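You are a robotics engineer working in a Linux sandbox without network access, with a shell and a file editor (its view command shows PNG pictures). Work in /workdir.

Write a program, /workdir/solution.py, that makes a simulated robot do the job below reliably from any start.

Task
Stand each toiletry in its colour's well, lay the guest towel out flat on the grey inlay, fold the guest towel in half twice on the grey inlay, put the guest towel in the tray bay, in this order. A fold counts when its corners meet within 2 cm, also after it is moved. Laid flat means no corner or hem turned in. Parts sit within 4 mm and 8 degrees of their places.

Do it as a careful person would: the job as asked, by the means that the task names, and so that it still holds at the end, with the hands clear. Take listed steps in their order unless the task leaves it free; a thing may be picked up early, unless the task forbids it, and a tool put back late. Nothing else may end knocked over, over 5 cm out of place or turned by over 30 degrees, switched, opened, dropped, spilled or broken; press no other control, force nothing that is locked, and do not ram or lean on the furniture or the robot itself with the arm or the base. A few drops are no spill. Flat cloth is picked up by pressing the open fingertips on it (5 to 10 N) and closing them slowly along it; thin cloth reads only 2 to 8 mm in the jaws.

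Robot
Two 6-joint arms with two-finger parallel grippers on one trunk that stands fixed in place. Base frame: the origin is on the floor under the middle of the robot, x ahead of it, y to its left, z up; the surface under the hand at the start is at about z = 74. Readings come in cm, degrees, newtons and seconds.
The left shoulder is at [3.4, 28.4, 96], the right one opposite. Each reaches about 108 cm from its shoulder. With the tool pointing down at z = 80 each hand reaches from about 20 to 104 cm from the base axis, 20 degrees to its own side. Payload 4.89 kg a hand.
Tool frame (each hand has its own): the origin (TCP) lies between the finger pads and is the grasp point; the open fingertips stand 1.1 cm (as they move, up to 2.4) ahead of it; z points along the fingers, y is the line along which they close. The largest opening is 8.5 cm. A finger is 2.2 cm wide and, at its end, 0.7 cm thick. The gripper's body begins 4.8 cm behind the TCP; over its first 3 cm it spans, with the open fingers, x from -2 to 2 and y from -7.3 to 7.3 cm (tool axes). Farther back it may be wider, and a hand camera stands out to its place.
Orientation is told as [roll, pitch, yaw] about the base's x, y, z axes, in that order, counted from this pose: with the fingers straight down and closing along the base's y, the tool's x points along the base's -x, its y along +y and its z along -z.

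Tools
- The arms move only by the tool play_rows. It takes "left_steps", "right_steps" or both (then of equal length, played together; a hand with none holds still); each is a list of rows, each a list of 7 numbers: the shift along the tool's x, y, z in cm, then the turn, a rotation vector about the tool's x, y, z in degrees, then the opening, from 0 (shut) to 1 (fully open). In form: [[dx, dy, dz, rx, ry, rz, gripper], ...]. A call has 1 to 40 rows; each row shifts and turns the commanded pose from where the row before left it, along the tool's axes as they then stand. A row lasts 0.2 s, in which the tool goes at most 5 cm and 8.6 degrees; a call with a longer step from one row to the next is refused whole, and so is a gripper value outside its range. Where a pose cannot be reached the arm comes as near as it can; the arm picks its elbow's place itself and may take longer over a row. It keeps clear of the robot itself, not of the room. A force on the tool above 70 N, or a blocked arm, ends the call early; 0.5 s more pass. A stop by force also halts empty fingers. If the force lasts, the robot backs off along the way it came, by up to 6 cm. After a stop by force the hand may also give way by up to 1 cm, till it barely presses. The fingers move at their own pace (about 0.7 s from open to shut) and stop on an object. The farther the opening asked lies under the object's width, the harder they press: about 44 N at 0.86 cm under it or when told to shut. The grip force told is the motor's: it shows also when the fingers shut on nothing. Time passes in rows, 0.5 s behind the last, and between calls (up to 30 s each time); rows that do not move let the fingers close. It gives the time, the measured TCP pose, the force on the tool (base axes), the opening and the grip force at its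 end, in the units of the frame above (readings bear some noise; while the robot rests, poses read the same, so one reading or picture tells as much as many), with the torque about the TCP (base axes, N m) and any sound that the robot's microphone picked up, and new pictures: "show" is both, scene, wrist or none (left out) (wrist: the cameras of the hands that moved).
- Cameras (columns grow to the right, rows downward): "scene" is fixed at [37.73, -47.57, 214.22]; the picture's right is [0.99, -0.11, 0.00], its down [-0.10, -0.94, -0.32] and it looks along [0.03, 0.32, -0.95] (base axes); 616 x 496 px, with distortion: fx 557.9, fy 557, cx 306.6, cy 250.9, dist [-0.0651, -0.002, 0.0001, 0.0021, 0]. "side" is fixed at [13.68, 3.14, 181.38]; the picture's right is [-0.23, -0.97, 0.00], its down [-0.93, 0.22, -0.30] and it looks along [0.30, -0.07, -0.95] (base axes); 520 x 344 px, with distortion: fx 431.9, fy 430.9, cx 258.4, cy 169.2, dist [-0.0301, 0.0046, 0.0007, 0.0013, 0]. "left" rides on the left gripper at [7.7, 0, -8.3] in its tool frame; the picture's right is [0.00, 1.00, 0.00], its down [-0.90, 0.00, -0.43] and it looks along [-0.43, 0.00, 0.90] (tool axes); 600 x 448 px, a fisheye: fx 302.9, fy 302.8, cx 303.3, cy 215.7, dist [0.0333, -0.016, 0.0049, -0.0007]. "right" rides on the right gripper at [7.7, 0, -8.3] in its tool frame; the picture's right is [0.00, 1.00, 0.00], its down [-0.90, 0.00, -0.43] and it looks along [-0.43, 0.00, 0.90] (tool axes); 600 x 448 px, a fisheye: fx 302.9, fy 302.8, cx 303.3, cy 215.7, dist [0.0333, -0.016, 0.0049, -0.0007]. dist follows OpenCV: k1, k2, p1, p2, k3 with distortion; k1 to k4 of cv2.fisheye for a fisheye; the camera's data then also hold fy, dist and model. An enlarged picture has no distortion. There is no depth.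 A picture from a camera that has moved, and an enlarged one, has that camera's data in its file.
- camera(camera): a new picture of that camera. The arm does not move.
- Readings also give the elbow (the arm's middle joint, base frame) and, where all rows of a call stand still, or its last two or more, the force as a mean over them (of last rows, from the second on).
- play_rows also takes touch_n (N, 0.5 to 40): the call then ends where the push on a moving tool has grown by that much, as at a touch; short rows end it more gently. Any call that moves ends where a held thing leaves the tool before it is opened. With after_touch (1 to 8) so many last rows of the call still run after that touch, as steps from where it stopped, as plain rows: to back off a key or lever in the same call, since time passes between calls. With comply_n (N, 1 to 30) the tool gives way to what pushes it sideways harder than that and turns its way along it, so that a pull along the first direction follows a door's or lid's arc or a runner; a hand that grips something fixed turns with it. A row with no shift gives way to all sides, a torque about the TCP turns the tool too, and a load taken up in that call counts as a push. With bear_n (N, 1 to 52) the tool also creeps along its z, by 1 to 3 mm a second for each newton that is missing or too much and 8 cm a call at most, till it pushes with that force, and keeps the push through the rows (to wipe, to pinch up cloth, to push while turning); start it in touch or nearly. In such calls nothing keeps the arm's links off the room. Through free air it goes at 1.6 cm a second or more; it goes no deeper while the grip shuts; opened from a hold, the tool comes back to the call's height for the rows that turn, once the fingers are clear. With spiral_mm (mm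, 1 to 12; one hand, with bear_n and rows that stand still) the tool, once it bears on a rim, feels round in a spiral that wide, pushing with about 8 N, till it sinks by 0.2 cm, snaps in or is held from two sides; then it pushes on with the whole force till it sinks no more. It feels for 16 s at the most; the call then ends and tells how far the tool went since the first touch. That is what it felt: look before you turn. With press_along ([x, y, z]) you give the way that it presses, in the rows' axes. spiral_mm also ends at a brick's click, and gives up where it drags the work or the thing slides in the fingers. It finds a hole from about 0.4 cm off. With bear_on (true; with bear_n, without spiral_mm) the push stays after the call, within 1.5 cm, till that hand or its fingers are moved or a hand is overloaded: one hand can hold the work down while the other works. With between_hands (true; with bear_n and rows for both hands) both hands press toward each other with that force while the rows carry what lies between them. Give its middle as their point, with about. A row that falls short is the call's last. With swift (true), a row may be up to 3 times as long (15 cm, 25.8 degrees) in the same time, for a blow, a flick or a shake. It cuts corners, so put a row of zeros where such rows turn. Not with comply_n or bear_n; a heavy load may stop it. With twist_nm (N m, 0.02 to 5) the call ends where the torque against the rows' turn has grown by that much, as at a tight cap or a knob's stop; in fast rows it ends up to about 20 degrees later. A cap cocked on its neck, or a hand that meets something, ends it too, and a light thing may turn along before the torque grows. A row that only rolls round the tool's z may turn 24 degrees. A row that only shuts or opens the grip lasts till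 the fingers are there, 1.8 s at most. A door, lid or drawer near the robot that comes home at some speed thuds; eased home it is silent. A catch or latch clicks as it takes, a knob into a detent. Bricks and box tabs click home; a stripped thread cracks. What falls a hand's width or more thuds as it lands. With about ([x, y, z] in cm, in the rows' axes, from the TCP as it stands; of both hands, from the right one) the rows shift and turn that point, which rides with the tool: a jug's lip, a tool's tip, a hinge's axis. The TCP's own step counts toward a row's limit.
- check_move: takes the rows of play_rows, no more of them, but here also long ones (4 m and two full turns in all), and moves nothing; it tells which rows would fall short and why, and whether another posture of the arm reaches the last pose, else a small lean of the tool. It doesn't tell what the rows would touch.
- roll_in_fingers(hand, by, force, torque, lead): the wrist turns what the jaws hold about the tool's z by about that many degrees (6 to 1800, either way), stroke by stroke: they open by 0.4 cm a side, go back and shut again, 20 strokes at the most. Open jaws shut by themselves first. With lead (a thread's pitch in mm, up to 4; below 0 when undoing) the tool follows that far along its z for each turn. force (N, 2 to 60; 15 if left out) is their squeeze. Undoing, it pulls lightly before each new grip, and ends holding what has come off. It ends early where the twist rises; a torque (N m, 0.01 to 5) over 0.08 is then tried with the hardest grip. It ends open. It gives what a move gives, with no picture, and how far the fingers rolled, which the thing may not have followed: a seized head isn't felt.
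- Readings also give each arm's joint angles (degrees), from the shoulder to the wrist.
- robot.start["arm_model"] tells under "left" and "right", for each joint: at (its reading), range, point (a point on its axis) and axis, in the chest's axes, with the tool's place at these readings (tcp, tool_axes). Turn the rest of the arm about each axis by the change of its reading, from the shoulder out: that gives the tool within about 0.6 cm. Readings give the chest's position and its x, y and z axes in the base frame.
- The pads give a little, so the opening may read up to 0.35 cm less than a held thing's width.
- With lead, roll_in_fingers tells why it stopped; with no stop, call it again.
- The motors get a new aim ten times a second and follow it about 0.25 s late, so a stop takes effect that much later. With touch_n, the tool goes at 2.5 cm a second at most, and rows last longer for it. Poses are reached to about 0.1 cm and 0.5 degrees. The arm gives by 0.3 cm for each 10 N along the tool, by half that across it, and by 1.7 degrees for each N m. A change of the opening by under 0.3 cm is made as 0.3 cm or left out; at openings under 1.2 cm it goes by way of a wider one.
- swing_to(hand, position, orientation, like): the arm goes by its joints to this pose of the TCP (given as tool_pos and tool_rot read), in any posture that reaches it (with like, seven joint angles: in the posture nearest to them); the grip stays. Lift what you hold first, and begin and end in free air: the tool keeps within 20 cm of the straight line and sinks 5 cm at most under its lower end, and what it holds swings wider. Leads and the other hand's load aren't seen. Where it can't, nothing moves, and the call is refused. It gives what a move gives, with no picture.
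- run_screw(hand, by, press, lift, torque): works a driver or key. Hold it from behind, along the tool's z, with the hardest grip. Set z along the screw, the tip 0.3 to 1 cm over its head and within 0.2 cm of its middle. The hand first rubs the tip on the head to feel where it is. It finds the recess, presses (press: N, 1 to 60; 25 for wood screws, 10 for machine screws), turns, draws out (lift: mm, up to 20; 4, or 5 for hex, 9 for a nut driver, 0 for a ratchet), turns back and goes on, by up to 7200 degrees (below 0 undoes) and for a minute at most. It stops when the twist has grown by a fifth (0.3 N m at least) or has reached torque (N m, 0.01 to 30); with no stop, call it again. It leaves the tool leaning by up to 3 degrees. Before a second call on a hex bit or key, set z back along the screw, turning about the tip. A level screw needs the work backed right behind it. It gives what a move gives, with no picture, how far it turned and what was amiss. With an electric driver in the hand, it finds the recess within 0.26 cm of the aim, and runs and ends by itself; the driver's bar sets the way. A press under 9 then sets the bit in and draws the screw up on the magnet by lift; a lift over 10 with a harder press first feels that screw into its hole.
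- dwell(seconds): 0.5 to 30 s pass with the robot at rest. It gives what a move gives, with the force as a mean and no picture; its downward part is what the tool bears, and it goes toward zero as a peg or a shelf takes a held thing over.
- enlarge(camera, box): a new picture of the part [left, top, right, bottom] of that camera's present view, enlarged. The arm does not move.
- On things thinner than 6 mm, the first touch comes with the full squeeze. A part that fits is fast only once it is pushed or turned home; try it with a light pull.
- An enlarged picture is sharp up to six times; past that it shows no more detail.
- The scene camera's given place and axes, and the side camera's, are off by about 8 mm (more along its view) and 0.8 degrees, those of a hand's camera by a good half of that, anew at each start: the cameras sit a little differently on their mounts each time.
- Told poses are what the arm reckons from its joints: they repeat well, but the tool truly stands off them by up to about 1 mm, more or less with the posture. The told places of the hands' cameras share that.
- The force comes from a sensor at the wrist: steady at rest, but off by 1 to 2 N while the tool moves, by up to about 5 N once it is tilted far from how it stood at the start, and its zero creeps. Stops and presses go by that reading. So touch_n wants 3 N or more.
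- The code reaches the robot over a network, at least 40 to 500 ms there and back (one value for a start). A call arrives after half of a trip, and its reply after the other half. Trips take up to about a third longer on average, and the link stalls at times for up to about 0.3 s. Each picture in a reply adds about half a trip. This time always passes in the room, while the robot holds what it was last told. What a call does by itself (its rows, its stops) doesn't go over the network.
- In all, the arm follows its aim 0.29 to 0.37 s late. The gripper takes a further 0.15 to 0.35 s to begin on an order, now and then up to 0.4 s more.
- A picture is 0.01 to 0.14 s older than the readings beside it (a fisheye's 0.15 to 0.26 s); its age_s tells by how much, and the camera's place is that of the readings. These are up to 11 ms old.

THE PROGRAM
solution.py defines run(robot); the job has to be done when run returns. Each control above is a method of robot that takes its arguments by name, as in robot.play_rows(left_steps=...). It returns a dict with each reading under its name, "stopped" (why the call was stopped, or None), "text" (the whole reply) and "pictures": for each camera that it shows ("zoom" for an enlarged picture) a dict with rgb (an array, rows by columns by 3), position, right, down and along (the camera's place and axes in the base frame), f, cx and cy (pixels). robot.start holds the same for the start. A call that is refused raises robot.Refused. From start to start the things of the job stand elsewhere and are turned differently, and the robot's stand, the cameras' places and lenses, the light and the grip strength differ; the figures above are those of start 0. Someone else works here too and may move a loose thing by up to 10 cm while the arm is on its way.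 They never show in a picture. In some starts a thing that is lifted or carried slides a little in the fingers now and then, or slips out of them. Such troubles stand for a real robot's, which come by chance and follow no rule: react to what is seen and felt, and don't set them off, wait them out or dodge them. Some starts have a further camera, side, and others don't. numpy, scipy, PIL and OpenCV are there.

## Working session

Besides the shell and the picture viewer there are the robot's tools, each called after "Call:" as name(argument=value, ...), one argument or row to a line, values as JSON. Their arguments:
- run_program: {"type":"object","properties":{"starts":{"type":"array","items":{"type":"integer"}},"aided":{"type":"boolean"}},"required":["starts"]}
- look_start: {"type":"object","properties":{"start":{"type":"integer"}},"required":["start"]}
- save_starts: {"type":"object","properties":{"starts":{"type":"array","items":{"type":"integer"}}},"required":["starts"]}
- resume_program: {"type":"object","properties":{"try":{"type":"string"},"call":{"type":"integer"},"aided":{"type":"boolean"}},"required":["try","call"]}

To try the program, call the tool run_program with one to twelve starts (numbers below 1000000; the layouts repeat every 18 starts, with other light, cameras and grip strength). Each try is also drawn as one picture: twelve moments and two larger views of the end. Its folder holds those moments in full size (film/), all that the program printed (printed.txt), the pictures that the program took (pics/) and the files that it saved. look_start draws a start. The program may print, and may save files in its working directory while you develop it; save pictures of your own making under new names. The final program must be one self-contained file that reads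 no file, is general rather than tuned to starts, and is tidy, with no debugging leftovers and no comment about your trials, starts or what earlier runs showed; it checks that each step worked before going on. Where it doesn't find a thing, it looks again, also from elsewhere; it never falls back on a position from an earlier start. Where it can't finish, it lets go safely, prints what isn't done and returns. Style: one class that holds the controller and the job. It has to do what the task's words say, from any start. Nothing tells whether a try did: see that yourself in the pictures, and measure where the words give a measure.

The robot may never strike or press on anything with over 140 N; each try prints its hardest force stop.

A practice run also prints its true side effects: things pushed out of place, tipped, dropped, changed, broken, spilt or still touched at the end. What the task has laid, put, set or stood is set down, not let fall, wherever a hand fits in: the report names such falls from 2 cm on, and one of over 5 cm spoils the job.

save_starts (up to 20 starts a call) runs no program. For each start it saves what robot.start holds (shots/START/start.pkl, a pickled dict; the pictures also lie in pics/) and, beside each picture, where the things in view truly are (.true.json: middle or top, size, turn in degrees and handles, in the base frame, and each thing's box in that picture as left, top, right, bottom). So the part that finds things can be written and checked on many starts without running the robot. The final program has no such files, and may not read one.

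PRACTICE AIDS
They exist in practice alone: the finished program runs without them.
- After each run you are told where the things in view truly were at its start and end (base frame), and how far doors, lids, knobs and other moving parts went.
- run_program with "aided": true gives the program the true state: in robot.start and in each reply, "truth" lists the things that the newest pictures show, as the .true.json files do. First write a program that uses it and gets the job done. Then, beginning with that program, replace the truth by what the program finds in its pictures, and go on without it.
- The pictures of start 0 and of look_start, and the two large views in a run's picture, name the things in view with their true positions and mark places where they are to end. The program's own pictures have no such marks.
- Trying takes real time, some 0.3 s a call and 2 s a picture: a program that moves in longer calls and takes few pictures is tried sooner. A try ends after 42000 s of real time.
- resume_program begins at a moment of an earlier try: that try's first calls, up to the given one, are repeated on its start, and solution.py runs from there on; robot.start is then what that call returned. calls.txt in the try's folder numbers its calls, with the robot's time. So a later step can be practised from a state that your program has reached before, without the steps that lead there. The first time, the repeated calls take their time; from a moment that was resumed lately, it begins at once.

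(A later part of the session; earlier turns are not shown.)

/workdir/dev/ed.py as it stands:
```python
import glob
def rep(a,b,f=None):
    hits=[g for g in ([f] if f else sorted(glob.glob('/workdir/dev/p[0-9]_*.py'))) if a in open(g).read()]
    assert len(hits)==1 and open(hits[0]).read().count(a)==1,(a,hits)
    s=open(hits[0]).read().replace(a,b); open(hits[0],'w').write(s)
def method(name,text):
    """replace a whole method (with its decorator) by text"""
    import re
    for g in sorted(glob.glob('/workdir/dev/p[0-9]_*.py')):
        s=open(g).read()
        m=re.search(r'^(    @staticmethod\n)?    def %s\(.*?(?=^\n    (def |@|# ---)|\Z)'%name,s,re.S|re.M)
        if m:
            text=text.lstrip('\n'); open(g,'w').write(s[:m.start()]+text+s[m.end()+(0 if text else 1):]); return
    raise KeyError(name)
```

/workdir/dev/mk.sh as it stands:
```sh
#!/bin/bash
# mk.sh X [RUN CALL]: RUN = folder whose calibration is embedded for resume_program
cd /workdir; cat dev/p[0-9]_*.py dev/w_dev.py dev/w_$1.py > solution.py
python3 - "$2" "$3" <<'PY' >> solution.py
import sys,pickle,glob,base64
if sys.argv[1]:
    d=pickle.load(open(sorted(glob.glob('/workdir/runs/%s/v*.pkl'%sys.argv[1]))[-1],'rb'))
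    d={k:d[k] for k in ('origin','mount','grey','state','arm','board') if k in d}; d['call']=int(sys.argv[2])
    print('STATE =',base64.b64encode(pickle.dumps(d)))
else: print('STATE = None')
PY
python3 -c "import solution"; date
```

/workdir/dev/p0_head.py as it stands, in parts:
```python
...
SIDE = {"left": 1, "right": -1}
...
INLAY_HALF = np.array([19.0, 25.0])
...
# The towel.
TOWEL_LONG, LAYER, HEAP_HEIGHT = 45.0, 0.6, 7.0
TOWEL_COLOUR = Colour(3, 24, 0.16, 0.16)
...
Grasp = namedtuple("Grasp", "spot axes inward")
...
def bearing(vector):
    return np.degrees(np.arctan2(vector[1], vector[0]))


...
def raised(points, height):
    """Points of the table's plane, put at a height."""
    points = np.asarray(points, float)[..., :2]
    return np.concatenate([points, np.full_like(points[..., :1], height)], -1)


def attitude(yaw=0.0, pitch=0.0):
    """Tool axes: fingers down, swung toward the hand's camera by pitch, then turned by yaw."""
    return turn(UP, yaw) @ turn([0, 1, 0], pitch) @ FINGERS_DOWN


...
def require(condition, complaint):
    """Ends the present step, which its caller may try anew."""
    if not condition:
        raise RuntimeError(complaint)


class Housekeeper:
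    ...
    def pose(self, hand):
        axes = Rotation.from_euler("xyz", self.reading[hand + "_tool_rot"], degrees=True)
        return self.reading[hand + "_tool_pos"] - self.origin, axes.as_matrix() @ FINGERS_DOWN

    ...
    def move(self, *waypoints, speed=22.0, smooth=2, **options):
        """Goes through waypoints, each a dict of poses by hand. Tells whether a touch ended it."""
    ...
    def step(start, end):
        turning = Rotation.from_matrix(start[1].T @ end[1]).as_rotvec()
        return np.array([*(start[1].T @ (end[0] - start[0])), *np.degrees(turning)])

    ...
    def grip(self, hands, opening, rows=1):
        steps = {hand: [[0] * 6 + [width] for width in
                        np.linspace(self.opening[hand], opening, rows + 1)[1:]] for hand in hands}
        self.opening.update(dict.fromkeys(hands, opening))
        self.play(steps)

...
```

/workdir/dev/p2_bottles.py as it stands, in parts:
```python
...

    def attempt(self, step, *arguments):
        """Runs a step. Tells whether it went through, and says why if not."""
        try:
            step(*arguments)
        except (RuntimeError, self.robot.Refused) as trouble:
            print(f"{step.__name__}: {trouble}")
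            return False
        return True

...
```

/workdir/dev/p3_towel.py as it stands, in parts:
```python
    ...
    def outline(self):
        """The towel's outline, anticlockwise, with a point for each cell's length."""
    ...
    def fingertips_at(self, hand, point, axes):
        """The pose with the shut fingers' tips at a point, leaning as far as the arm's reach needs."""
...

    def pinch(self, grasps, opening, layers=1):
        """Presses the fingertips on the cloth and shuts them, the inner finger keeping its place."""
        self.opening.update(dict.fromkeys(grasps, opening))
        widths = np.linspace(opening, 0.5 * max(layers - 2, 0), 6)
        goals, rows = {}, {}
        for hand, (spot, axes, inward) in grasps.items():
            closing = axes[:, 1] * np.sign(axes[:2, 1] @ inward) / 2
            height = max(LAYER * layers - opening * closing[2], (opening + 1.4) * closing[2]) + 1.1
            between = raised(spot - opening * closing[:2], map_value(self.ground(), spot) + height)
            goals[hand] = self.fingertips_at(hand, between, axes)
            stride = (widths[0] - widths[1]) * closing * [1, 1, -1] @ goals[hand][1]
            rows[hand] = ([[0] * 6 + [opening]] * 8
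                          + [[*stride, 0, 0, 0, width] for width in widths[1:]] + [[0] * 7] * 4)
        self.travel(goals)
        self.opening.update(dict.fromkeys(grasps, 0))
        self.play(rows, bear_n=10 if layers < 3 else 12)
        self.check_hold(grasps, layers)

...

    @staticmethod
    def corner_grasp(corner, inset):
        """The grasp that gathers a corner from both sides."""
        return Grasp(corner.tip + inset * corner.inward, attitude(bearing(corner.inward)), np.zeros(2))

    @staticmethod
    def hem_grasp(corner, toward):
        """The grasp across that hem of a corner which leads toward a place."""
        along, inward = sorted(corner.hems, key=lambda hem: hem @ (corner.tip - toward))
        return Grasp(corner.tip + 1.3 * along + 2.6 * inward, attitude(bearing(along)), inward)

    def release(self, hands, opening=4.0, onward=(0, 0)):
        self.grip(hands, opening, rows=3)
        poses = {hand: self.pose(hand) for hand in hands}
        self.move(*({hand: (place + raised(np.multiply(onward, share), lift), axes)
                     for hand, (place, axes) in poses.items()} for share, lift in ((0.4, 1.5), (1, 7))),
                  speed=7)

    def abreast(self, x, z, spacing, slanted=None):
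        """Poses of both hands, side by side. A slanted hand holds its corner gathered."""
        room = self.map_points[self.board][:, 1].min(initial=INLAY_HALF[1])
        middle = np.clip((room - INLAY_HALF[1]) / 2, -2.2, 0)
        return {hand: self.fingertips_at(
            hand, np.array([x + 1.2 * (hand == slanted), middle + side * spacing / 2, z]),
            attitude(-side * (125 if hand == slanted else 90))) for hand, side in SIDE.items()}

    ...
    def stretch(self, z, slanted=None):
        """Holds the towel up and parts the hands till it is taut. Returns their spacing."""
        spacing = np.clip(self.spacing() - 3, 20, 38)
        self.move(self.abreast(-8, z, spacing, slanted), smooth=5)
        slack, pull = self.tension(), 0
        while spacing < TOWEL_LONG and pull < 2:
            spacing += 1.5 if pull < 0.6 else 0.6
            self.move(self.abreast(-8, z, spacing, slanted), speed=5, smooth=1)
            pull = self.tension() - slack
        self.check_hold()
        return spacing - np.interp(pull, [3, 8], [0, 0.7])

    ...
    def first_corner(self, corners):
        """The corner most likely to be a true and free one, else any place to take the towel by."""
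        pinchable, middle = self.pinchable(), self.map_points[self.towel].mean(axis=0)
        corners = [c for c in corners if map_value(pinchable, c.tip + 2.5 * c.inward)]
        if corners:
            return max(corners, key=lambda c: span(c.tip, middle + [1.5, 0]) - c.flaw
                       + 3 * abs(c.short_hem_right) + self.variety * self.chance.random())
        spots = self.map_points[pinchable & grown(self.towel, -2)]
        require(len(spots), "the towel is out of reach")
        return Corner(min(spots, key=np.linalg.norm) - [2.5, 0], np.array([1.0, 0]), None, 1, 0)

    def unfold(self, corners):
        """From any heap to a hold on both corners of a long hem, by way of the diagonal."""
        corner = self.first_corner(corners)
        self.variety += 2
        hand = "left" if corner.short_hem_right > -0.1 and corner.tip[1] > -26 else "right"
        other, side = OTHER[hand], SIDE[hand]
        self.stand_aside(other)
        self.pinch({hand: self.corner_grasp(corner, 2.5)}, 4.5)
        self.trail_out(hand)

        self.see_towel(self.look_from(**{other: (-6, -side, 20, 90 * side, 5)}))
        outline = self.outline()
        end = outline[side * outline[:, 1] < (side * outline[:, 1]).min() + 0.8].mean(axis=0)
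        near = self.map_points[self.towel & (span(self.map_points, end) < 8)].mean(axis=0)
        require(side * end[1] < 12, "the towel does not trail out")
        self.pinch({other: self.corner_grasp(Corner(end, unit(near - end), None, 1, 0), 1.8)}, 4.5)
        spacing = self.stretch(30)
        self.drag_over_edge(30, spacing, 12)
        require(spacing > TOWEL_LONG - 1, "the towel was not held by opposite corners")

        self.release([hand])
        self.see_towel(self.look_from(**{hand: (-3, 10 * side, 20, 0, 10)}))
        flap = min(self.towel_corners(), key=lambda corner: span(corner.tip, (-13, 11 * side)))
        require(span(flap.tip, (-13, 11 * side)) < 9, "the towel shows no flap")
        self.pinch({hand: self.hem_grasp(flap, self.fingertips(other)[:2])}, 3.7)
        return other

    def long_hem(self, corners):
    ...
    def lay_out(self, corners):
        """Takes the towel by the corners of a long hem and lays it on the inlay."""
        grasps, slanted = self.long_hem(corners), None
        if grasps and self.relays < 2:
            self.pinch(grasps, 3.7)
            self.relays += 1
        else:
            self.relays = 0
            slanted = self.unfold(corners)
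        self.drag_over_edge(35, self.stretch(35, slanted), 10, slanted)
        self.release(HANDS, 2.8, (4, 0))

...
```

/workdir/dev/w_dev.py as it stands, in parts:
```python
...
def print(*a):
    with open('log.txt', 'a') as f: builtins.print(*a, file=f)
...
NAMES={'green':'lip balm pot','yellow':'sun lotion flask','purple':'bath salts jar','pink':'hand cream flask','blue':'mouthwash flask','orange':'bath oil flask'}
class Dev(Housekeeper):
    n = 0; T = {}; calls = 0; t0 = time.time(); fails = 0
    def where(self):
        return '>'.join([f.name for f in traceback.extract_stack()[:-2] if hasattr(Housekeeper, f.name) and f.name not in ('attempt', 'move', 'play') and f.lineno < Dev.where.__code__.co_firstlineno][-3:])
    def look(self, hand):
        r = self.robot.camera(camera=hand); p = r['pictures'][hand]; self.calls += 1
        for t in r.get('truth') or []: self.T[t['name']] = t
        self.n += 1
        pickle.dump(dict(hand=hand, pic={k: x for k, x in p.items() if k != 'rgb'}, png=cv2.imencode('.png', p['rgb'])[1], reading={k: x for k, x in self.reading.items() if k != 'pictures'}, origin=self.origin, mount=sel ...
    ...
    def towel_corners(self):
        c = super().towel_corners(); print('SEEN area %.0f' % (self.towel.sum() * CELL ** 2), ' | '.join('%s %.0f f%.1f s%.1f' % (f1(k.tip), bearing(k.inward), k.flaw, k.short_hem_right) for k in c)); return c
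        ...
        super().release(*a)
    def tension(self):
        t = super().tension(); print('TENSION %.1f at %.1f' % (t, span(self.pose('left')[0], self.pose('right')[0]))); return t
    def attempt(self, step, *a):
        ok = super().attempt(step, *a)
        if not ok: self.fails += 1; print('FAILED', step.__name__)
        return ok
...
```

Call:
resume_program(
  try="015_start12",
  call=314,
  aided=true,
)

```text
start 12: the program ran to its end; ended at 751 s after 6 calls; force stops 0; side effects: bt towel is still touched; picture: runs/031_start12/film.png
truly, at the start (base frame, cm): bath oil flask middle [66.5, 25.1, 78.7], turned -90.0 degrees; mouthwash flask middle [51.7, 21.4, 78.4], turned -152.0 degrees; hand cream flask middle [59.8, 16.6, 75.3], turned -180.0 degrees; bath salts jar middle [63.5, 30.2, 77.7], turned -176.0 degrees; sun lotion flask middle [79.5, 31.4, 75.2], turned -93.0 degrees; lip balm pot middle [48.6, 30.3, 77.3], turned -82.0 degrees; guest towel middle [57.5, -6.3, 76.4], its own corners [[53.6, -6.6, 74.3], [66.1, -13.9, 74.3], [69.0, -1.7, 74.3], [41.6, -5.1, 74.3]], 26% lying open; grey inlay top [61.0, -6.0, 74.0], turned -90.0 degrees; tray bay top [60.0, -43.1, 74.6], turned -90.0 degrees; work board middle [60.0, 25.5, 74.4], turned -90.0 degrees; bath tray middle [60.0, -46.5, 75.1], turned -90.0 degrees; letter box door of flat 8 middle [44.2, -69.6, 100.7], turned to 0.0 degrees (shut 0.0, open 88.0); letter flap of flat 8 middle [44.2, -69.6, 104.0], turned to -0.0 degrees (shut 0.0, open 80.0); letter box door of flat 7 middle [71.2, -69.6, 100.7], turned to 0.0 degrees (shut 0.0, open 88.0); letter flap of flat 7 middle [71.2, -69.6, 104.0], turned to -0.0 degrees (shut 0.0, open 80.0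); letter box door of flat 6 middle [44.2, -69.6, 113.2], turned to 0.0 degrees (shut 0.0, open 88.0)
truly, at the end (base frame, cm): bath oil flask middle [72.2, -55.1, 78.4], turned 165.0 degrees; mouthwash flask middle [67.4, -55.1, 78.1], turned 148.0 degrees; hand cream flask middle [62.5, -55.1, 78.0], turned 161.0 degrees; bath salts jar middle [57.5, -55.1, 77.4], turned 64.0 degrees; sun lotion flask middle [52.7, -55.1, 78.2], turned -41.0 degrees; lip balm pot middle [47.8, -55.1, 77.0], turned 158.0 degrees; guest towel middle [63.0, -5.7, 74.9], its own corners [[48.7, 16.3, 79.6], [47.6, -27.0, 74.4], [77.5, -28.4, 74.6], [76.0, 16.5, 74.5]], 94% lying open; grey inlay top [61.0, -6.0, 74.0], turned -90.0 degrees; tray bay top [60.0, -43.1, 74.6], turned -90.0 degrees; work board middle [60.0, 25.5, 74.4], turned -90.0 degrees; bath tray middle [60.0, -46.5, 75.1], turned -90.0 degrees
truly, parts that move: letter box door of flat 8 turns from 0 (shut) to 88 (open) degrees: 0 at the start, 0 to 0 on the way, 0 at the end; letter flap of flat 8 turns from 0 (shut) to 80 (open) degrees: -0 at the start, -0 to -0 on the way, -0 at the end; letter box door of flat 7 turns from 0 (shut) to 88 (open) degrees: 0 at the start, 0 to 0 on the way, 0 at the end; letter flap of flat 7 turns from 0 (shut) to 80 (open) degrees: -0 at the start, -0 to -0 on the way, -0 at the end; letter box door of flat 6 turns from 0 (shut) to 88 (open) degrees: 0 at the start, 0 to 0 on the way, 0 at the end
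^^^^
  File "solution.py", line 178, in require
    raise RuntimeError(complaint)
RuntimeError: stopped in row 3 (right hand): the held thing left the tool; the commanded pose is now the measured one

None fails 0 real 44
```

```bash
cd /workdir/dev && grep "PULL\|TRUE\|Error" ../runs/031*/log.txt | cut -c1-110
```

```text
TRUE  -12.1,22.4,0.3 | -12.0,-22.5,0.3 | 17.6,-22.4,0.5 | 17.5,22.2,0.5 top 0.9 open 1.0 
    raise RuntimeError(complaint)
RuntimeError: stopped in row 3 (right hand): the held thing left the tool; the commanded pose is now the measu
```

```bash
cd /workdir/dev && grep "#3[12][0-9] t" ../runs/031*/log.txt | tail -2| cut -c1-150; echo; grep -h ">pinch [LR]\| pinch [LR]" ../runs/0{14,15,16,17,18,19,20,21,22,29}*/log.txt | grep -o "w[0-9.]*/[0-9]*" | sort | xargs
```

```text
  #319 t750  L -10.0,20.2,2.7/-1,-0,-45 F-1,-5,10 w0.76/5 R -10.0,-20.3,2.7/-0,-0,45 F0,4,10 w0.76/3 
  #320 t751 shift L -10.1,20.3,8.0/-0,-0,-45 F-0,-1,0 w0.67/4 R -10.0,-20.5,8.1/-0,-0,46 F0,1,0 w0.67/0 stopped in row 3 (right hand): the held thing 

w0.00/0 w0.00/0 w0.00/1 w0.00/18 w0.00/21 w0.00/25 w0.00/25 w0.00/28 w0.00/28 w0.00/28 w0.00/28 w0.00/28 w0.00/29 w0.00/7 w0.20/33 w0.20/35 w0.25/18 w0.25/35 w0.28/13 w0.28/35 w0.28/35 w0.28/35 w0.31/12 w0.31/14 w0.31/30 w0.31/31 w0.31/34 w0.31/35 w0.31/35 w0.31/35 w0.31/35 w0.31/35 w0.31/35 w0.31/35 w0.36/22 w0.36/35 w0.36/35 w0.36/35 w0.39/14 w0.39/25 w0.39/28 w0.39/28 w0.39/34 w0.39/34 w0.39/34 w0.39/34 w0.39/35 w0.39/35 w0.39/35 w0.39/35 w0.39/35 w0.39/35 w0.39/35 w0.39/35 w0.39/35 w0.39/35 w0.39/7 w0.39/8 w0.45/10 w0.45/12 w0.45/24 w0.45/24 w0.45/30 w0.45/34 w0.45/34 w0.45/35 w0.45/35 w0.45/35 w0.45/35 w0.45/9 w0.48/11 w0.48/23 w0.48/23 w0.48/26 w0.48/26 w0.48/28 w0.48/35 w0.48/4 w0.48/9 w0.56/7 w0.59/10 w0.59/28 w0.59/4 w0.64/23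 w0.73/31 w0.81/30 w0.84/3 w0.87/4 w1.04/32 w1.04/35 w1.09/32 w1.12/35
```

```bash
cd /workdir/dev
python3 - <<'EOF'
from ed import *
method('corner_grasp','''
    @staticmethod
    def ridge_grasp(corner):
        """The grasp that raises a ridge along a corner's middle line, clear of both hems."""
        return Grasp(corner.tip + RIDGE_INSET * corner.inward, attitude(bearing(corner.inward)), np.zeros(2))
''')
rep("corner.tip + 1.3 * along + 2.6 * inward","corner.tip + 1.5 * along + 2.6 * inward")
rep("TOWEL_LONG, LAYER, HEAP_HEIGHT = 45.0, 0.6, 7.0","TOWEL_LONG, LAYER, HEAP_HEIGHT, RIDGE_INSET = 45.0, 0.6, 7.0, 3.7")
rep("def pinch(self, grasps, opening, layers=1):","def pinch(self, grasps, opening=3.7, layers=1):")
method('abreast','''
    def abreast(self, x, z, spacing):
        """Poses of both hands, side by side over what the board leaves free of the inlay."""
        room = self.map_points[self.board][:, 1].min(initial=INLAY_HALF[1])
        middle = max((room - INLAY_HALF[1]) / 2, -2.2)
        return {hand: self.fingertips_at(hand, np.array([x, middle + side * spacing / 2, z]),
                                         attitude(-90 * side)) for hand, side in SIDE.items()}
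''')
method('release','''
    def release(self, hands, opening=4.0, onward=(0, 0)):
        """Lets go of cloth, stroking it onward as the fingers rise."""
        self.grip(hands, opening, rows=3)
        poses = {hand: self.pose(hand) for hand in hands}
        way = [{hand: (place + raised(np.multiply(onward, share), lift), axes)
                for hand, (place, axes) in poses.items()} for share, lift in ((0.4, 1.5), (1, 7))]
        if not self.attempt(self.move, *way, speed=7):
            self.move(way[-1], speed=7)
''')
rep("def attempt(self, step, *arguments):","def attempt(self, step, *arguments, **options):"); rep("step(*arguments)","step(*arguments, **options)")
s=open('p3_towel.py').read()
s=s.replace(", slanted=None","").replace(", slanted)",")").replace("grasps, slanted = self.long_hem(corners), None","grasps = self.long_hem(corners)").replace("slanted = self.unfold","self.unfold").replace("        return other\n","").replace(", 3.7)",")")
s=s.replace("c.tip + 2.5 * c.inward","self.ridge_grasp(c).spot").replace("- [2.5, 0], np","- [RIDGE_INSET, 0], np").replace("self.pinch({hand: self.corner_grasp(corner, 2.5)}, 4.5)","self.pinch({hand: self.ridge_grasp(corner)})")
a=s.index("        outline = self.outline()\n        end ="); b=s.index("        spacing = self.stretch(30)")
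s=s[:a]+'''        end = min(self.towel_corners(), key=lambda corner: side * corner.tip[1])
        require(side * end.tip[1] < 10, "the towel does not trail out")
        long_hem = end.tip + end.hems[int(end.short_hem_right > 0)]
        self.pinch({other: self.hem_grasp(end, long_hem) if end.flaw < 1.3 else self.ridge_grasp(end)})
'''+s[b:]
open('p3_towel.py','w').write(s)
t=open('w_dev.py').read()
t=t.replace("def attempt(self, step, *a):\n        ok = super().attempt(step, *a)","def attempt(self, step, *a, **o):\n        ok = super().attempt(step, *a, **o)")
t=t.replace("    def tension(self):","    lays = 0\n    def lay_out(self, c):\n        self.lays += 1; assert self.lays <= MAXLAYS; super().lay_out(c)\n    def tension(self):").replace("class Dev(","MAXLAYS = 5\nclass Dev(")
open('w_dev.py','w').write(t)
EOF
grep -n "slanted\|corner_grasp" p*.py
cat > sm.py <<'EOF'
"""sm.py RUN[_start] : terse towel summary"""
import sys,glob,re,numpy as np
def cs(l): return np.array([[float(x) for x in m] for m in re.findall(r'(-?[\d.]+),(-?[\d.]+),(-?[\d.]+)',l)[:4]])
f=lambda v:','.join('%.1f'%x for x in v)
for a in sys.argv[1:]:
  for r in sorted(glob.glob('/workdir/runs/'+a.replace('_','_start')+('' if '_' in a else '_*')),key=lambda s:int(s.split('start')[-1])):
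    out=[];C=None;V=''
    try: L=open(r+'/log.txt').read().splitlines()
    except OSError: continue
    for l in L:
        if l.startswith('TRUE'): C=cs(l); op=re.search(r'open ([\d.]+)',l)[1]
        m=re.match(r'  #(\d+) V(\d+)',l)
        if m: V=m[2]; call=m[1]
        m=re.match(r'  #(\d+) t\d+ (\S*)>pinch ',l)
        if m: out.append(m[2].split('>')[-1][:3]+':'+''.join(k+w for k,w in re.findall(r' ([LR]) .*? w0?([\d.]+)',l)))
        if l.startswith('SQUARED') or l.startswith('END'):
            d=''
            if C is not None:
                D=np.linalg.norm(C[:,None,:2]-C[:,:2],axis=-1)
                if D.max()<8:
                    b=np.argmin(C[:,2]+[.01*0]*4); t=np.argmax(C[:,2]); b=3-t; o=[b^1,t^1,t]; d='c2,3,4: '+' '.join(f(C[i,:2]-C[b,:2]) for i in o)+' max %.1f z%.1f'%(D.max(),C[t,2])
                elif max(D[0,1],D[2,3])<8: d='top: '+' '.join(f((p[0]-p[1])[:2]*np.sign(p[0,2]-p[1,2])) for p in sorted((C[:2],C[2:]),key=lambda p:p[0,0]))
                else: d='open '+op+(' z%.1f mid %s'%(C[:,2].max(),f(C[:,:2].mean(0))) if float(op)>.8 else '')
            out.append('\n  #%s V%s %s %s |'%(call,V,l.replace('SQUARED ','').replace('sides ','').replace('False','F').replace('True','T'),d))
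        elif re.match(r'[a-z_]+: |\w*Error|CHECK',l): out.append('['+l[:100]+']')
    print(r.split('/')[-1],' '.join(out))
EOF
./mk.sh a; python3 sm.py 029 | head -5
```

```text
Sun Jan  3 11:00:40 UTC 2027
029_start12 
  #247 V2 F 25.2,12.9,20.2,10.5 out 4.6 in 0.6 open 0.26 | unf:L.36 unf:R.39 unf:L.39 
  #293 V6 F 27.1,42.3,28.7,45.0 out 1.6 in 0.4 open 0.97 z2.5 mid -1.3,-0.5 | lay:L.39R.39 
  #314 V8 F 29.7,44.9,29.1,41.2 out 1.4 in 1.2 open 0.99 z3.2 mid -1.2,0.4 | lay:L.31R.25 
  #333 V10 F 29.5,44.8,28.8,41.4 out 1.8 in 1.0 open 0.98 z3.5 mid -2.5,1.2 | unf:R.48 unf:L.48 unf:R.25 
```

Call:
run_program(
  starts=[0,1,2,3,4,6,7,8],
  aided=true,
)

```text
start 0: the program ran to its end; ended at 1009 s after 386 calls; force stops 0; side effects: none; picture: runs/032_start0/film.png
truly, at the start (base frame, cm): bath oil flask middle [52.5, 32.1, 78.7], turned 101.0 degrees; mouthwash flask middle [40.3, 25.9, 78.4], turned -7.0 degrees; hand cream flask middle [57.9, 37.6, 75.3], turned 169.0 degrees; bath salts jar middle [60.8, 25.8, 77.7], turned -121.0 degrees; sun lotion flask middle [71.9, 33.4, 75.2], turned -48.0 degrees; lip balm pot middle [47.9, 25.9, 77.3], turned -119.0 degrees; guest towel middle [65.1, -3.7, 76.3], its own corners [[61.4, -2.0, 74.3], [70.0, -14.5, 74.3], [75.3, -4.3, 74.3], [50.8, 3.0, 74.3]], 27% lying open; grey inlay top [56.0, -1.0, 74.0], turned -90.0 degrees; tray bay top [55.0, -38.1, 74.6], turned -90.0 degrees; work board middle [53.7, 27.9, 74.4], turned -100.0 degrees; bath tray middle [55.0, -41.5, 75.1], turned -90.0 degrees; letter box lock of flat 7 middle [56.2, -66.0, 99.0], turned to 0.0 degrees (shut 0.0, open 90.0); letter box door of flat 8 middle [39.2, -64.6, 100.7], turned to 0.0 degrees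 (shut 0.0, open 88.0)
truly, at the end (base frame, cm): bath oil flask middle [67.2, -50.2, 78.4], turned -19.0 degrees; mouthwash flask middle [62.4, -50.1, 78.1], turned -92.0 degrees; hand cream flask middle [57.4, -50.2, 78.0], turned -42.0 degrees; bath salts jar middle [52.5, -50.1, 77.4], turned 148.0 degrees; sun lotion flask middle [47.7, -50.1, 78.2], turned 131.0 degrees; lip balm pot middle [42.8, -50.1, 77.0], turned 133.0 degrees; guest towel middle [53.8, -5.5, 76.0], its own corners [[60.0, -23.8, 74.3], [49.0, -4.2, 77.6], [50.2, -3.6, 74.7], [54.5, -19.6, 74.3]], 26% lying open; grey inlay top [56.0, -1.0, 74.0], turned -90.0 degrees; tray bay top [55.0, -38.1, 74.6], turned -90.0 degrees; work board middle [54.1, 27.8, 74.4], turned -100.0 degrees; bath tray middle [55.0, -41.6, 75.1], turned -90.0 degrees
truly, parts that move: letter box lock of flat 7 turns from 0 (shut) to 90 (open) degrees: 0 at the start, 0 to 0 on the way, 0 at the end; letter box door of flat 8 turns from 0 (shut) to 88 (open) degrees: 0 at the start, 0 to 0 on the way, 0 at the end; letter flap of flat 7 turns from 0 (shut) to 80 (open) degrees: -0 at the start, -0 to -0 on the way, -0 at the end; letter box door of flat 7 turns from 0 (shut) to 88 (open) degrees: 0 at the start, 0 to 0 on the way, 0 at the end; letter box door of flat 5 turns from 0 (shut) to 88 (open) degrees: 0 at the start, 0 to 0 on the way, 0 at the end
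~^^^^^^^^^^^^^^^^^^^^^^^
  File "solution.py", line 1448, in lay_out
    self.lays += 1; assert self.lays <= MAXLAYS; super().lay_out(c)
                           ^^^^^^^^^^^^^^^^^^^^
AssertionError

None fails 4 real 2072

start 1: the program ran to its end; ended at 806 s after 301 calls; force stops 0; side effects: none; picture: runs/032_start1/film.png
truly, at the start (base frame, cm): bath oil flask middle [47.9, 33.9, 78.7], turned -41.0 degrees; mouthwash flask middle [67.3, 19.0, 75.6], turned 177.0 degrees; hand cream flask middle [52.9, 21.6, 75.3], turned 0.0 degrees; bath salts jar middle [59.6, 35.8, 77.7], turned 21.0 degrees; sun lotion flask middle [68.3, 34.6, 78.5], turned -67.0 degrees; lip balm pot middle [40.7, 21.4, 75.5], turned 175.0 degrees; guest towel middle [60.8, 4.8, 76.4], its own corners [[56.9, 4.8, 74.3], [69.0, -3.5, 74.3], [69.6, 9.5, 74.3], [45.2, 7.0, 74.3]], 26% lying open; grey inlay top [56.0, -1.0, 74.0], turned -90.0 degrees; tray bay top [55.0, -38.1, 74.6], turned -90.0 degrees; work board middle [54.2, 30.5, 74.4], turned -90.0 degrees; bath tray middle [55.0, -41.5, 75.1], turned -90.0 degrees
truly, at the end (base frame, cm): bath oil flask middle [67.3, -50.1, 78.4], turned -176.0 degrees; mouthwash flask middle [62.5, -50.0, 78.1], turned -101.0 degrees; hand cream flask middle [57.6, -50.1, 78.0], turned 79.0 degrees; bath salts jar middle [52.5, -49.9, 77.4], turned -113.0 degrees; sun lotion flask middle [47.6, -50.0, 78.2], turned -171.0 degrees; lip balm pot middle [42.8, -49.9, 77.0], turned 155.0 degrees; guest towel middle [49.8, 20.5, 76.5], its own corners [[49.4, 11.8, 74.9], [58.4, 21.5, 74.6], [49.3, 21.0, 76.1], [49.6, 12.8, 74.4]], 23% lying open; grey inlay top [56.0, -1.0, 74.0], turned -90.0 degrees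; tray bay top [55.0, -38.1, 74.6], turned -90.0 degrees; work board middle [54.2, 30.6, 74.4], turned -90.0 degrees; bath tray middle [55.0, -41.5, 75.1], turned -90.0 degrees
truly, parts that move: letter box door of flat 7 turns from 0 (shut) to 88 (open) degrees: 0 at the start, 0 to 0 on the way, 0 at the end; letter box lock of flat 7 turns from 0 (shut) to 90 (open) degrees: 0 at the start, 0 to 0 on the way, 0 at the end; letter box door of flat 8 turns from 0 (shut) to 88 (open) degrees: 0 at the start, 0 to 0 on the way, 0 at the end
~^^^^^^^^^^^^^^^^^^^^^^^
  File "solution.py", line 1448, in lay_out
    self.lays += 1; assert self.lays <= MAXLAYS; super().lay_out(c)
                           ^^^^^^^^^^^^^^^^^^^^
AssertionError

None fails 7 real 1494

start 2: the program ran to its end; ended at 1564 s after 646 calls; force stops 0; side effects: none; picture: runs/032_start2/film.png
truly, at the start (base frame, cm): bath oil flask middle [56.0, 27.8, 78.7], turned -174.0 degrees; mouthwash flask middle [67.4, 32.8, 78.4], turned -118.0 degrees; hand cream flask middle [39.6, 27.2, 78.3], turned -12.0 degrees; bath salts jar middle [56.2, 39.4, 75.8], turned 8.0 degrees; sun lotion flask middle [50.9, 25.7, 78.5], turned 34.0 degrees; lip balm pot middle [51.3, 33.1, 77.3], turned 25.0 degrees; guest towel middle [54.6, 2.7, 76.2], its own corners [[50.7, 2.4, 74.3], [63.6, -4.8, 74.3], [65.9, 8.3, 74.3], [38.7, 3.6, 74.3]], 26% lying open; grey inlay top [56.0, -1.0, 74.0], turned -90.0 degrees; tray bay top [55.0, -38.1, 74.6], turned -90.0 degrees; work board middle [53.8, 28.8, 74.4], turned -86.0 degrees; bath tray middle [55.0, -41.5, 75.1], turned -90.0 degrees; letter box door of flat 7 middle [66.2, -64.6, 100.7], turned to 0.0 degrees (shut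 0.0, open 88.0)
truly, at the end (base frame, cm): bath oil flask middle [68.0, -50.6, 78.4], turned 64.0 degrees; mouthwash flask middle [63.1, -50.5, 78.1], turned 150.0 degrees; hand cream flask middle [58.2, -50.4, 78.0], turned -104.0 degrees; bath salts jar middle [53.3, -50.3, 77.4], turned 26.0 degrees; sun lotion flask middle [48.4, -50.1, 78.2], turned -41.0 degrees; lip balm pot middle [43.5, -50.0, 77.0], turned -64.0 degrees; guest towel middle [54.6, 2.7, 76.2], its own corners [[50.7, 2.4, 74.3], [63.6, -4.8, 74.3], [65.9, 8.3, 74.3], [38.7, 3.6, 74.3]], 26% lying open; grey inlay top [56.0, -1.0, 74.0], turned -90.0 degrees; tray bay top [56.0, -38.3, 74.6], turned -91.0 degrees; blue shorts middle [104.7, 33.4, 78.1], its own corners (two of the hem, then the upper outer ends) [[98.9, 35.4, 74.2], [100.0, 24.0, 74.1], [110.4, 23.4, 74.2], [112.5, 36.2, 75.8]], the middle of its top edge [106.1, 27.3, 74.1], 15% lying open; work board middle [53.8, 28.8, 74.4], turned -86.0 degrees; bath tray middle [55.9, -41.8, 75.1], turned -91.0 degrees; letter box door of flat 7 middle [66.2, -64.6, 100.7], turned to 0.0 degrees (shut 0.0, open 88.0)
truly, parts that move: letter box door of flat 7 turns from 0 (shut) to 88 (open) degrees: 0 at the start, 0 to 0 on the way, 0 at the end; letter box lock of flat 7 turns from 0 (shut) to 90 (open) degrees: 0 at the start, 0 to 0 on the way, 0 at the end; letter box door of flat 8 turns from 0 (shut) to 88 (open) degrees: 0 at the start, 0 to 0 on the way, 0 at the end
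bottles fails 17 real 1845

start 3: the program ran to its end; ended at 814 s after 339 calls; force stops 0; side effects: none; picture: runs/032_start3/film.png
truly, at the start (base frame, cm): bath oil flask middle [58.7, 24.2, 75.4], turned -177.0 degrees; mouthwash flask middle [71.2, 24.3, 75.6], turned 0.0 degrees; hand cream flask middle [51.2, 34.6, 78.3], turned 51.0 degrees; bath salts jar middle [40.9, 39.1, 75.8], turned 90.0 degrees; sun lotion flask middle [50.0, 30.0, 78.5], turned -163.0 degrees; lip balm pot middle [59.4, 37.9, 77.3], turned -34.0 degrees; guest towel middle [63.6, 3.6, 76.4], its own corners [[59.4, 3.4, 74.3], [71.5, -4.9, 74.3], [73.5, 6.3, 74.3], [47.8, 4.5, 74.3]], 27% lying open; grey inlay top [61.0, 4.0, 74.0], turned -90.0 degrees; tray bay top [60.0, -33.1, 74.6], turned -90.0 degrees; work board middle [60.5, 34.8, 74.4], turned -90.0 degrees; bath tray middle [60.0, -36.5, 75.1], turned -90.0 degrees; letter box door of flat 7 middle [71.2, -59.6, 100.7], turned to 0.0 degrees (shut 0.0, open 88.0); letter flap of flat 7 middle [71.2, -59.6, 104.0], turned to -0.0 degrees (shut 0.0, open 80.0); letter box door of flat 8 middle [44.2, -59.6, 100.7], turned to 0.0 degrees (shut 0.0, open 88.0); letter flap of flat 8 middle [44.2, -59.6, 104.0], turned to -0.0 degrees (shut 0.0, open 80.0); letter box door of flat 6 middle [44.2, -59.6, 113.2], turned to 0.0 degrees (shut 0.0, open 88.0)
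truly, at the end (base frame, cm): bath oil flask middle [72.2, -45.1, 78.4], turned 85.0 degrees; mouthwash flask middle [67.3, -45.1, 78.1], turned -64.0 degrees; hand cream flask middle [62.4, -45.0, 78.0], turned -68.0 degrees; bath salts jar middle [57.5, -45.1, 77.4], turned 71.0 degrees; sun lotion flask middle [52.5, -45.0, 78.2], turned 107.0 degrees; lip balm pot middle [47.7, -45.0, 77.0], turned 171.0 degrees; guest towel middle [59.5, 3.8, 74.3], its own corners [[44.9, 26.2, 74.3], [45.1, -18.3, 75.0], [74.1, -18.5, 75.2], [74.5, 25.5, 74.3]], 100% lying open; grey inlay top [61.0, 4.0, 74.0], turned -90.0 degrees; tray bay top [60.0, -33.1, 74.6], turned -90.0 degrees; work board middle [60.5, 34.8, 74.4], turned -90.0 degrees; bath tray middle [60.0, -36.5, 75.1], turned -90.0 degrees
truly, parts that move: letter box door of flat 7 turns from 0 (shut) to 88 (open) degrees: 0 at the start, 0 to 0 on the way, 0 at the end; letter flap of flat 7 turns from 0 (shut) to 80 (open) degrees: -0 at the start, -0 to -0 on the way, -0 at the end; letter box door of flat 8 turns from 0 (shut) to 88 (open) degrees: 0 at the start, 0 to 0 on the way, 0 at the end; letter flap of flat 8 turns from 0 (shut) to 80 (open) degrees: -0 at the start, -0 to -0 on the way, -0 at the end; letter box door of flat 6 turns from 0 (shut) to 88 (open) degrees: 0 at the start, 0 to 0 on the way, 0 at the end; letter box lock of flat 8 turns from 0 (shut) to 90 (open) degrees: 0 at the start, 0 to 0 on the way, 0 at the end; letter box lock of flat 7 turns from 0 (shut) to 90 (open) degrees: 0 at the start, 0 to 0 on the way, 0 at the end
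)
    ~~~~~~~^^^^^^^^^^^^^^^^^^^^^^^^^^^^^^^^^^^^^^^^^^^^^^^^^^^^
  File "solution.py", line 178, in require
    raise RuntimeError(complaint)
RuntimeError: the towel does not lie square on the inlay

None fails 1 real 1497

start 4: the program ran to its end; ended at 570 s after 240 calls; force stops 0; side effects: none; picture: runs/032_start4/film.png
truly, at the start (base frame, cm): bath oil flask middle [48.4, 32.6, 78.7], turned 136.0 degrees; mouthwash flask middle [66.8, 18.4, 75.6], turned -2.0 degrees; hand cream flask middle [39.4, 30.8, 78.3], turned -172.0 degrees; bath salts jar middle [51.1, 25.3, 77.7], turned 112.0 degrees; sun lotion flask middle [56.3, 39.3, 75.2], turned -2.0 degrees; lip balm pot middle [44.1, 21.2, 75.5], turned -3.0 degrees; guest towel middle [55.7, 8.8, 76.2], its own corners [[51.8, 8.4, 74.3], [64.9, 1.2, 74.3], [66.8, 14.6, 74.3], [39.9, 9.5, 74.3]], 26% lying open; grey inlay top [56.0, -1.0, 74.0], turned -90.0 degrees; tray bay top [55.0, -38.1, 74.6], turned -90.0 degrees; work board middle [53.6, 29.9, 74.4], turned -93.0 degrees; bath tray middle [55.0, -41.5, 75.1], turned -90.0 degrees
truly, at the end (base frame, cm): bath oil flask middle [68.4, -49.9, 78.4], turned 15.0 degrees; mouthwash flask middle [63.5, -49.8, 78.1], turned -58.0 degrees; hand cream flask middle [58.6, -49.5, 78.0], turned 99.0 degrees; bath salts jar middle [53.6, -49.5, 77.4], turned 23.0 degrees; sun lotion flask middle [48.7, -49.3, 78.2], turned 86.0 degrees; lip balm pot middle [44.1, 21.2, 75.5], turned -3.0 degrees; guest towel middle [55.7, 8.8, 76.2], its own corners [[51.8, 8.4, 74.3], [64.9, 1.2, 74.3], [66.8, 14.6, 74.3], [39.9, 9.5, 74.3]], 26% lying open; grey inlay top [56.0, -1.0, 74.0], turned -90.0 degrees; tray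 bay top [56.4, -37.6, 74.6], turned -92.0 degrees; bath tray middle [56.3, -41.0, 75.1], turned -92.0 degrees; letter box lock of flat 7 middle [56.2, -66.0, 99.0], turned to 0.0 degrees (shut 0.0, open 90.0); letter box door of flat 8 middle [39.2, -64.6, 100.7], turned to 0.0 degrees (shut 0.0, open 88.0); letter flap of flat 8 middle [39.2, -64.6, 104.0], turned to -0.0 degrees (shut 0.0, open 80.0); letter box door of flat 7 middle [66.2, -64.6, 100.7], turned to 0.0 degrees (shut 0.0, open 88.0); letter flap of flat 7 middle [66.2, -64.6, 104.0], turned to -0.0 degrees (shut 0.0, open 80.0); letter box lock of flat 5 middle [56.2, -66.0, 111.5], turned to 0.0 degrees (shut 0.0, open 90.0)
truly, parts that move: letter box lock of flat 7 turns from 0 (shut) to 90 (open) degrees: 0 at the start, 0 to 0 on the way, 0 at the end; letter box door of flat 7 turns from 0 (shut) to 88 (open) degrees: 0 at the start, 0 to 0 on the way, 0 at the end; letter flap of flat 7 turns from 0 (shut) to 80 (open) degrees: -0 at the start, -0 to -0 on the way, -0 at the end; letter box door of flat 8 turns from 0 (shut) to 88 (open) degrees: 0 at the start, 0 to 0 on the way, 0 at the end; letter flap of flat 8 turns from 0 (shut) to 80 (open) degrees: -0 at the start, -0 to -0 on the way, -0 at the end; letter box lock of flat 5 turns from 0 (shut) to 90 (open) degrees: 0 at the start, 0 to 0 on the way, 0 at the end; letter box door of flat 5 turns from 0 (shut) to 88 (open) degrees: 0 at the start, 0 to 0 on the way, 0 at the end; letter box lock of flat 8 turns from 0 (shut) to 90 (open) degrees: 0 at the start, 0 to 0 on the way, 0 at the end
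bottles fails 19 real 687

start 6: the program ran to its end; ended at 1099 s after 410 calls; force stops 0; side effects: none; picture: runs/032_start6/film.png
truly, at the start (base frame, cm): bath oil flask middle [60.7, 41.7, 78.7], turned -131.0 degrees; mouthwash flask middle [74.7, 35.2, 78.4], turned -53.0 degrees; hand cream flask middle [56.3, 34.9, 78.3], turned 32.0 degrees; bath salts jar middle [67.2, 30.2, 77.7], turned 6.0 degrees; sun lotion flask middle [51.2, 35.8, 78.5], turned -8.0 degrees; lip balm pot middle [47.1, 37.7, 77.3], turned 87.0 degrees; guest towel middle [67.1, 5.2, 76.3], its own corners [[63.0, 4.8, 74.3], [74.7, -4.0, 74.3], [78.5, 9.2, 74.3], [52.8, 7.7, 74.3]], 26% lying open; grey inlay top [61.0, 4.0, 74.0], turned -90.0 degrees; tray bay top [60.0, -33.1, 74.6], turned -90.0 degrees; work board middle [60.3, 36.4, 74.4], turned -107.0 degrees; bath tray middle [60.0, -36.5, 75.1], turned -90.0 degrees
truly, at the end (base frame, cm): bath oil flask middle [73.2, -45.1, 78.4], turned 91.0 degrees; mouthwash flask middle [68.3, -45.0, 78.1], turned -130.0 degrees; hand cream flask middle [63.4, -44.8, 78.0], turned -43.0 degrees; bath salts jar middle [58.4, -44.6, 77.4], turned -70.0 degrees; sun lotion flask middle [53.6, -44.3, 78.2], turned -108.0 degrees; lip balm pot middle [48.5, -44.1, 77.0], turned -13.0 degrees; guest towel middle [58.8, 14.2, 74.6], its own corners [[44.3, 25.2, 74.3], [44.1, 24.3, 75.1], [72.7, 26.0, 75.7], [73.9, 24.8, 74.3]], 52% lying open; grey inlay top [61.0, 4.0, 74.0], turned -90.0 degrees; tray bay top [61.3, -32.7, 74.6], turned -92.0 degrees; work board middle [60.6, 36.3, 74.4], turned -107.0 degrees; blue shorts middle [109.7, 38.4, 78.1], its own corners (two of the hem, then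 the upper outer ends) [[103.9, 40.4, 74.2], [105.0, 29.0, 74.1], [115.4, 28.4, 74.2], [117.5, 41.2, 75.8]], the middle of its top edge [111.1, 32.3, 74.1], 15% lying open
truly, parts that move: letter box door of flat 8 turns from 0 (shut) to 88 (open) degrees: 0 at the start, 0 to 0 on the way, 0 at the end; letter flap of flat 8 turns from 0 (shut) to 80 (open) degrees: -0 at the start, -0 to -0 on the way, -0 at the end; letter box door of flat 6 turns from 0 (shut) to 88 (open) degrees: 0 at the start, 0 to 0 on the way, 0 at the end; letter box door of flat 7 turns from 0 (shut) to 88 (open) degrees: 0 at the start, 0 to 0 on the way, 0 at the end; letter box lock of flat 8 turns from 0 (shut) to 90 (open) degrees: 0 at the start, 0 to 0 on the way, 0 at the end; letter box lock of flat 7 turns from 0 (shut) to 90 (open) degrees: 0 at the start, 0 to 0 on the way, 0 at the end
~~~~~^^^^^^^^^^^^^^^^^^^^^^^^^^^^^^^^^^^^^^^^^^^^^^^^^^^^^^^^^^^^^^^^^^^^^^^^^^^^^^^
  File "solution.py", line 178, in require
    raise RuntimeError(complaint)
RuntimeError: the left arm fell short

None fails 4 real 2324

start 7: the program ran to its end; ended at 858 s after 371 calls; force stops 0; side effects: none; picture: runs/032_start7/film.png
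truly, at the start (base frame, cm): bath oil flask middle [58.3, 28.8, 78.7], turned 75.0 degrees; mouthwash flask middle [70.1, 34.3, 78.4], turned 103.0 degrees; hand cream flask middle [37.8, 25.7, 75.3], turned 96.0 degrees; bath salts jar middle [70.5, 25.0, 77.7], turned -80.0 degrees; sun lotion flask middle [61.1, 23.5, 78.5], turned -70.0 degrees; lip balm pot middle [45.0, 35.0, 75.5], turned -174.0 degrees; guest towel middle [61.9, 4.5, 76.3], its own corners [[57.8, 4.7, 74.3], [69.3, -4.7, 74.3], [73.8, 8.1, 74.3], [46.2, 7.2, 74.3]], 26% lying open; grey inlay top [56.0, -1.0, 74.0], turned -90.0 degrees; tray bay top [55.0, -38.1, 74.6], turned -90.0 degrees; work board middle [56.1, 28.0, 74.4], turned -84.0 degrees; bath tray middle [55.0, -41.5, 75.1], turned -90.0 degrees; blue shorts middle [104.7, 33.4, 78.1], its own corners (two of the hem, then the upper outer ends) [[98.9, 35.4, 74.2], [100.0, 24.0, 74.1], [110.4, 23.4, 74.2], [112.5, 36.2, 75.8]], the middle of its top edge [106.1, 27.3, 74.1], 15% lying open
truly, at the end (base frame, cm): bath oil flask middle [67.5, -50.2, 78.4], turned -46.0 degrees; mouthwash flask middle [62.7, -50.2, 78.1], turned -16.0 degrees; hand cream flask middle [57.8, -50.1, 78.0], turned 4.0 degrees; bath salts jar middle [53.0, -50.2, 77.4], turned -169.0 degrees; sun lotion flask middle [48.0, -50.1, 78.2], turned -145.0 degrees; lip balm pot middle [43.1, -50.3, 77.0], turned -124.0 degrees; guest towel middle [53.8, -2.2, 74.3], its own corners [[68.6, -23.3, 74.8], [68.7, 19.7, 74.8], [39.1, 19.7, 74.3], [39.5, -23.8, 74.3]], 97% lying open; grey inlay top [56.0, -1.0, 74.0], turned -90.0 degrees; tray bay top [55.3, -38.2, 74.6], turned -90.0 degrees; work board middle [56.1, 28.0, 74.4], turned -84.0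 degrees; bath tray middle [55.3, -41.6, 75.1], turned -90.0 degrees
truly, parts that move: letter box door of flat 7 turns from 0 (shut) to 88 (open) degrees: 0 at the start, 0 to 0 on the way, 0 at the end; letter flap of flat 7 turns from 0 (shut) to 80 (open) degrees: -0 at the start, -0 to -0 on the way, -0 at the end; letter box door of flat 8 turns from 0 (shut) to 88 (open) degrees: 0 at the start, 0 to 0 on the way, 0 at the end; letter flap of flat 8 turns from 0 (shut) to 80 (open) degrees: -0 at the start, -0 to -0 on the way, -0 at the end; letter box door of flat 6 turns from 0 (shut) to 88 (open) degrees: 0 at the start, 0 to 0 on the way, 0 at the end; letter box door of flat 5 turns from 0 (shut) to 88 (open) degrees: 0 at the start, 0 to 0 on the way, 0 at the end; letter box lock of flat 7 turns from 0 (shut) to 90 (open) degrees: 0 at the start, 0 to 0 on the way, 0 at the end; letter box lock of flat 8 turns from 0 (shut) to 90 (open) degrees: 0 at the start, 0 to 0 on the way, 0 at the end
)
    ~~~~~~~^^^^^^^^^^^^^^^^^^^^^^^^^^^^^^^^^^^^^^^^^^^^^^^^^^^^
  File "solution.py", line 178, in require
    raise RuntimeError(complaint)
RuntimeError: the towel does not lie square on the inlay

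None fails 2 real 1683

start 8: the program ran to its end; ended at 550 s after 238 calls; force stops 0; side effects: none; picture: runs/032_start8/film.png
truly, at the start (base frame, cm): bath oil flask middle [48.4, 30.8, 78.7], turned -147.0 degrees; mouthwash flask middle [35.2, 22.9, 75.6], turned -64.0 degrees; hand cream flask middle [52.1, 25.6, 78.3], turned 118.0 degrees; bath salts jar middle [69.7, 35.8, 77.7], turned 45.0 degrees; sun lotion flask middle [42.4, 35.7, 78.5], turned -117.0 degrees; lip balm pot middle [57.9, 33.4, 77.3], turned -45.0 degrees; guest towel middle [60.2, 1.9, 76.3], its own corners [[56.2, 1.1, 74.3], [69.5, -5.1, 74.3], [69.2, 5.7, 74.3], [44.4, 1.1, 74.3]], 27% lying open; grey inlay top [56.0, -1.0, 74.0], turned -90.0 degrees; tray bay top [55.0, -38.1, 74.6], turned -90.0 degrees; work board middle [55.0, 30.5, 74.4], turned -90.0 degrees; bath tray middle [55.0, -41.5, 75.1], turned -90.0 degrees
truly, at the end (base frame, cm): bath oil flask middle [68.1, -50.2, 78.4], turned 94.0 degrees; mouthwash flask middle [63.2, -50.2, 78.1], turned -154.0 degrees; hand cream flask middle [58.2, -50.2, 78.0], turned -2.0 degrees; bath salts jar middle [53.5, -50.1, 77.4], turned -90.0 degrees; sun lotion flask middle [42.4, 35.7, 78.5], turned -117.0 degrees; lip balm pot middle [57.9, 33.4, 77.3], turned -45.0 degrees; guest towel middle [60.2, 1.9, 76.3], its own corners [[56.2, 1.1, 74.3], [69.5, -5.1, 74.3], [69.2, 5.7, 74.3], [44.4, 1.1, 74.3]], 27% lying open; grey inlay top [56.0, -1.0, 74.0], turned -90.0 degrees; tray bay top [55.8, -38.1, 74.6], turned -90.0 degrees; bath tray middle [55.8, -41.6, 75.1], turned -90.0 degrees; letter box lock of flat 7 middle [56.2, -66.0, 99.0], turned to 0.0 degrees (shut 0.0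, open 90.0); letter box door of flat 8 middle [39.2, -64.6, 100.7], turned to 0.0 degrees (shut 0.0, open 88.0); letter box door of flat 7 middle [66.2, -64.6, 100.7], turned to 0.0 degrees (shut 0.0, open 88.0); letter flap of flat 7 middle [66.2, -64.6, 104.0], turned to -0.0 degrees (shut 0.0, open 80.0); letter box door of flat 6 middle [39.2, -64.6, 113.2], turned to 0.0 degrees (shut 0.0, open 88.0); blue shorts middle [104.7, 33.4, 78.1], its own corners (two of the hem, then the upper outer ends) [[98.9, 35.4, 74.2], [100.0, 24.0, 74.1], [110.4, 23.4, 74.2], [112.5, 36.2, 75.8]], the middle of its top edge [106.1, 27.3, 74.1], 15% lying open
truly, parts that move: letter box door of flat 8 turns from 0 (shut) to 88 (open) degrees: 0 at the start, 0 to 0 on the way, 0 at the end; letter box door of flat 6 turns from 0 (shut) to 88 (open) degrees: 0 at the start, 0 to 0 on the way, 0 at the end; letter box door of flat 7 turns from 0 (shut) to 88 (open) degrees: 0 at the start, 0 to 0 on the way, 0 at the end; letter box lock of flat 7 turns from 0 (shut) to 90 (open) degrees: 0 at the start, 0 to 0 on the way, 0 at the end; letter flap of flat 7 turns from 0 (shut) to 80 (open) degrees: -0 at the start, -0 to -0 on the way, -0 at the end
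bottles fails 20 real 653
```

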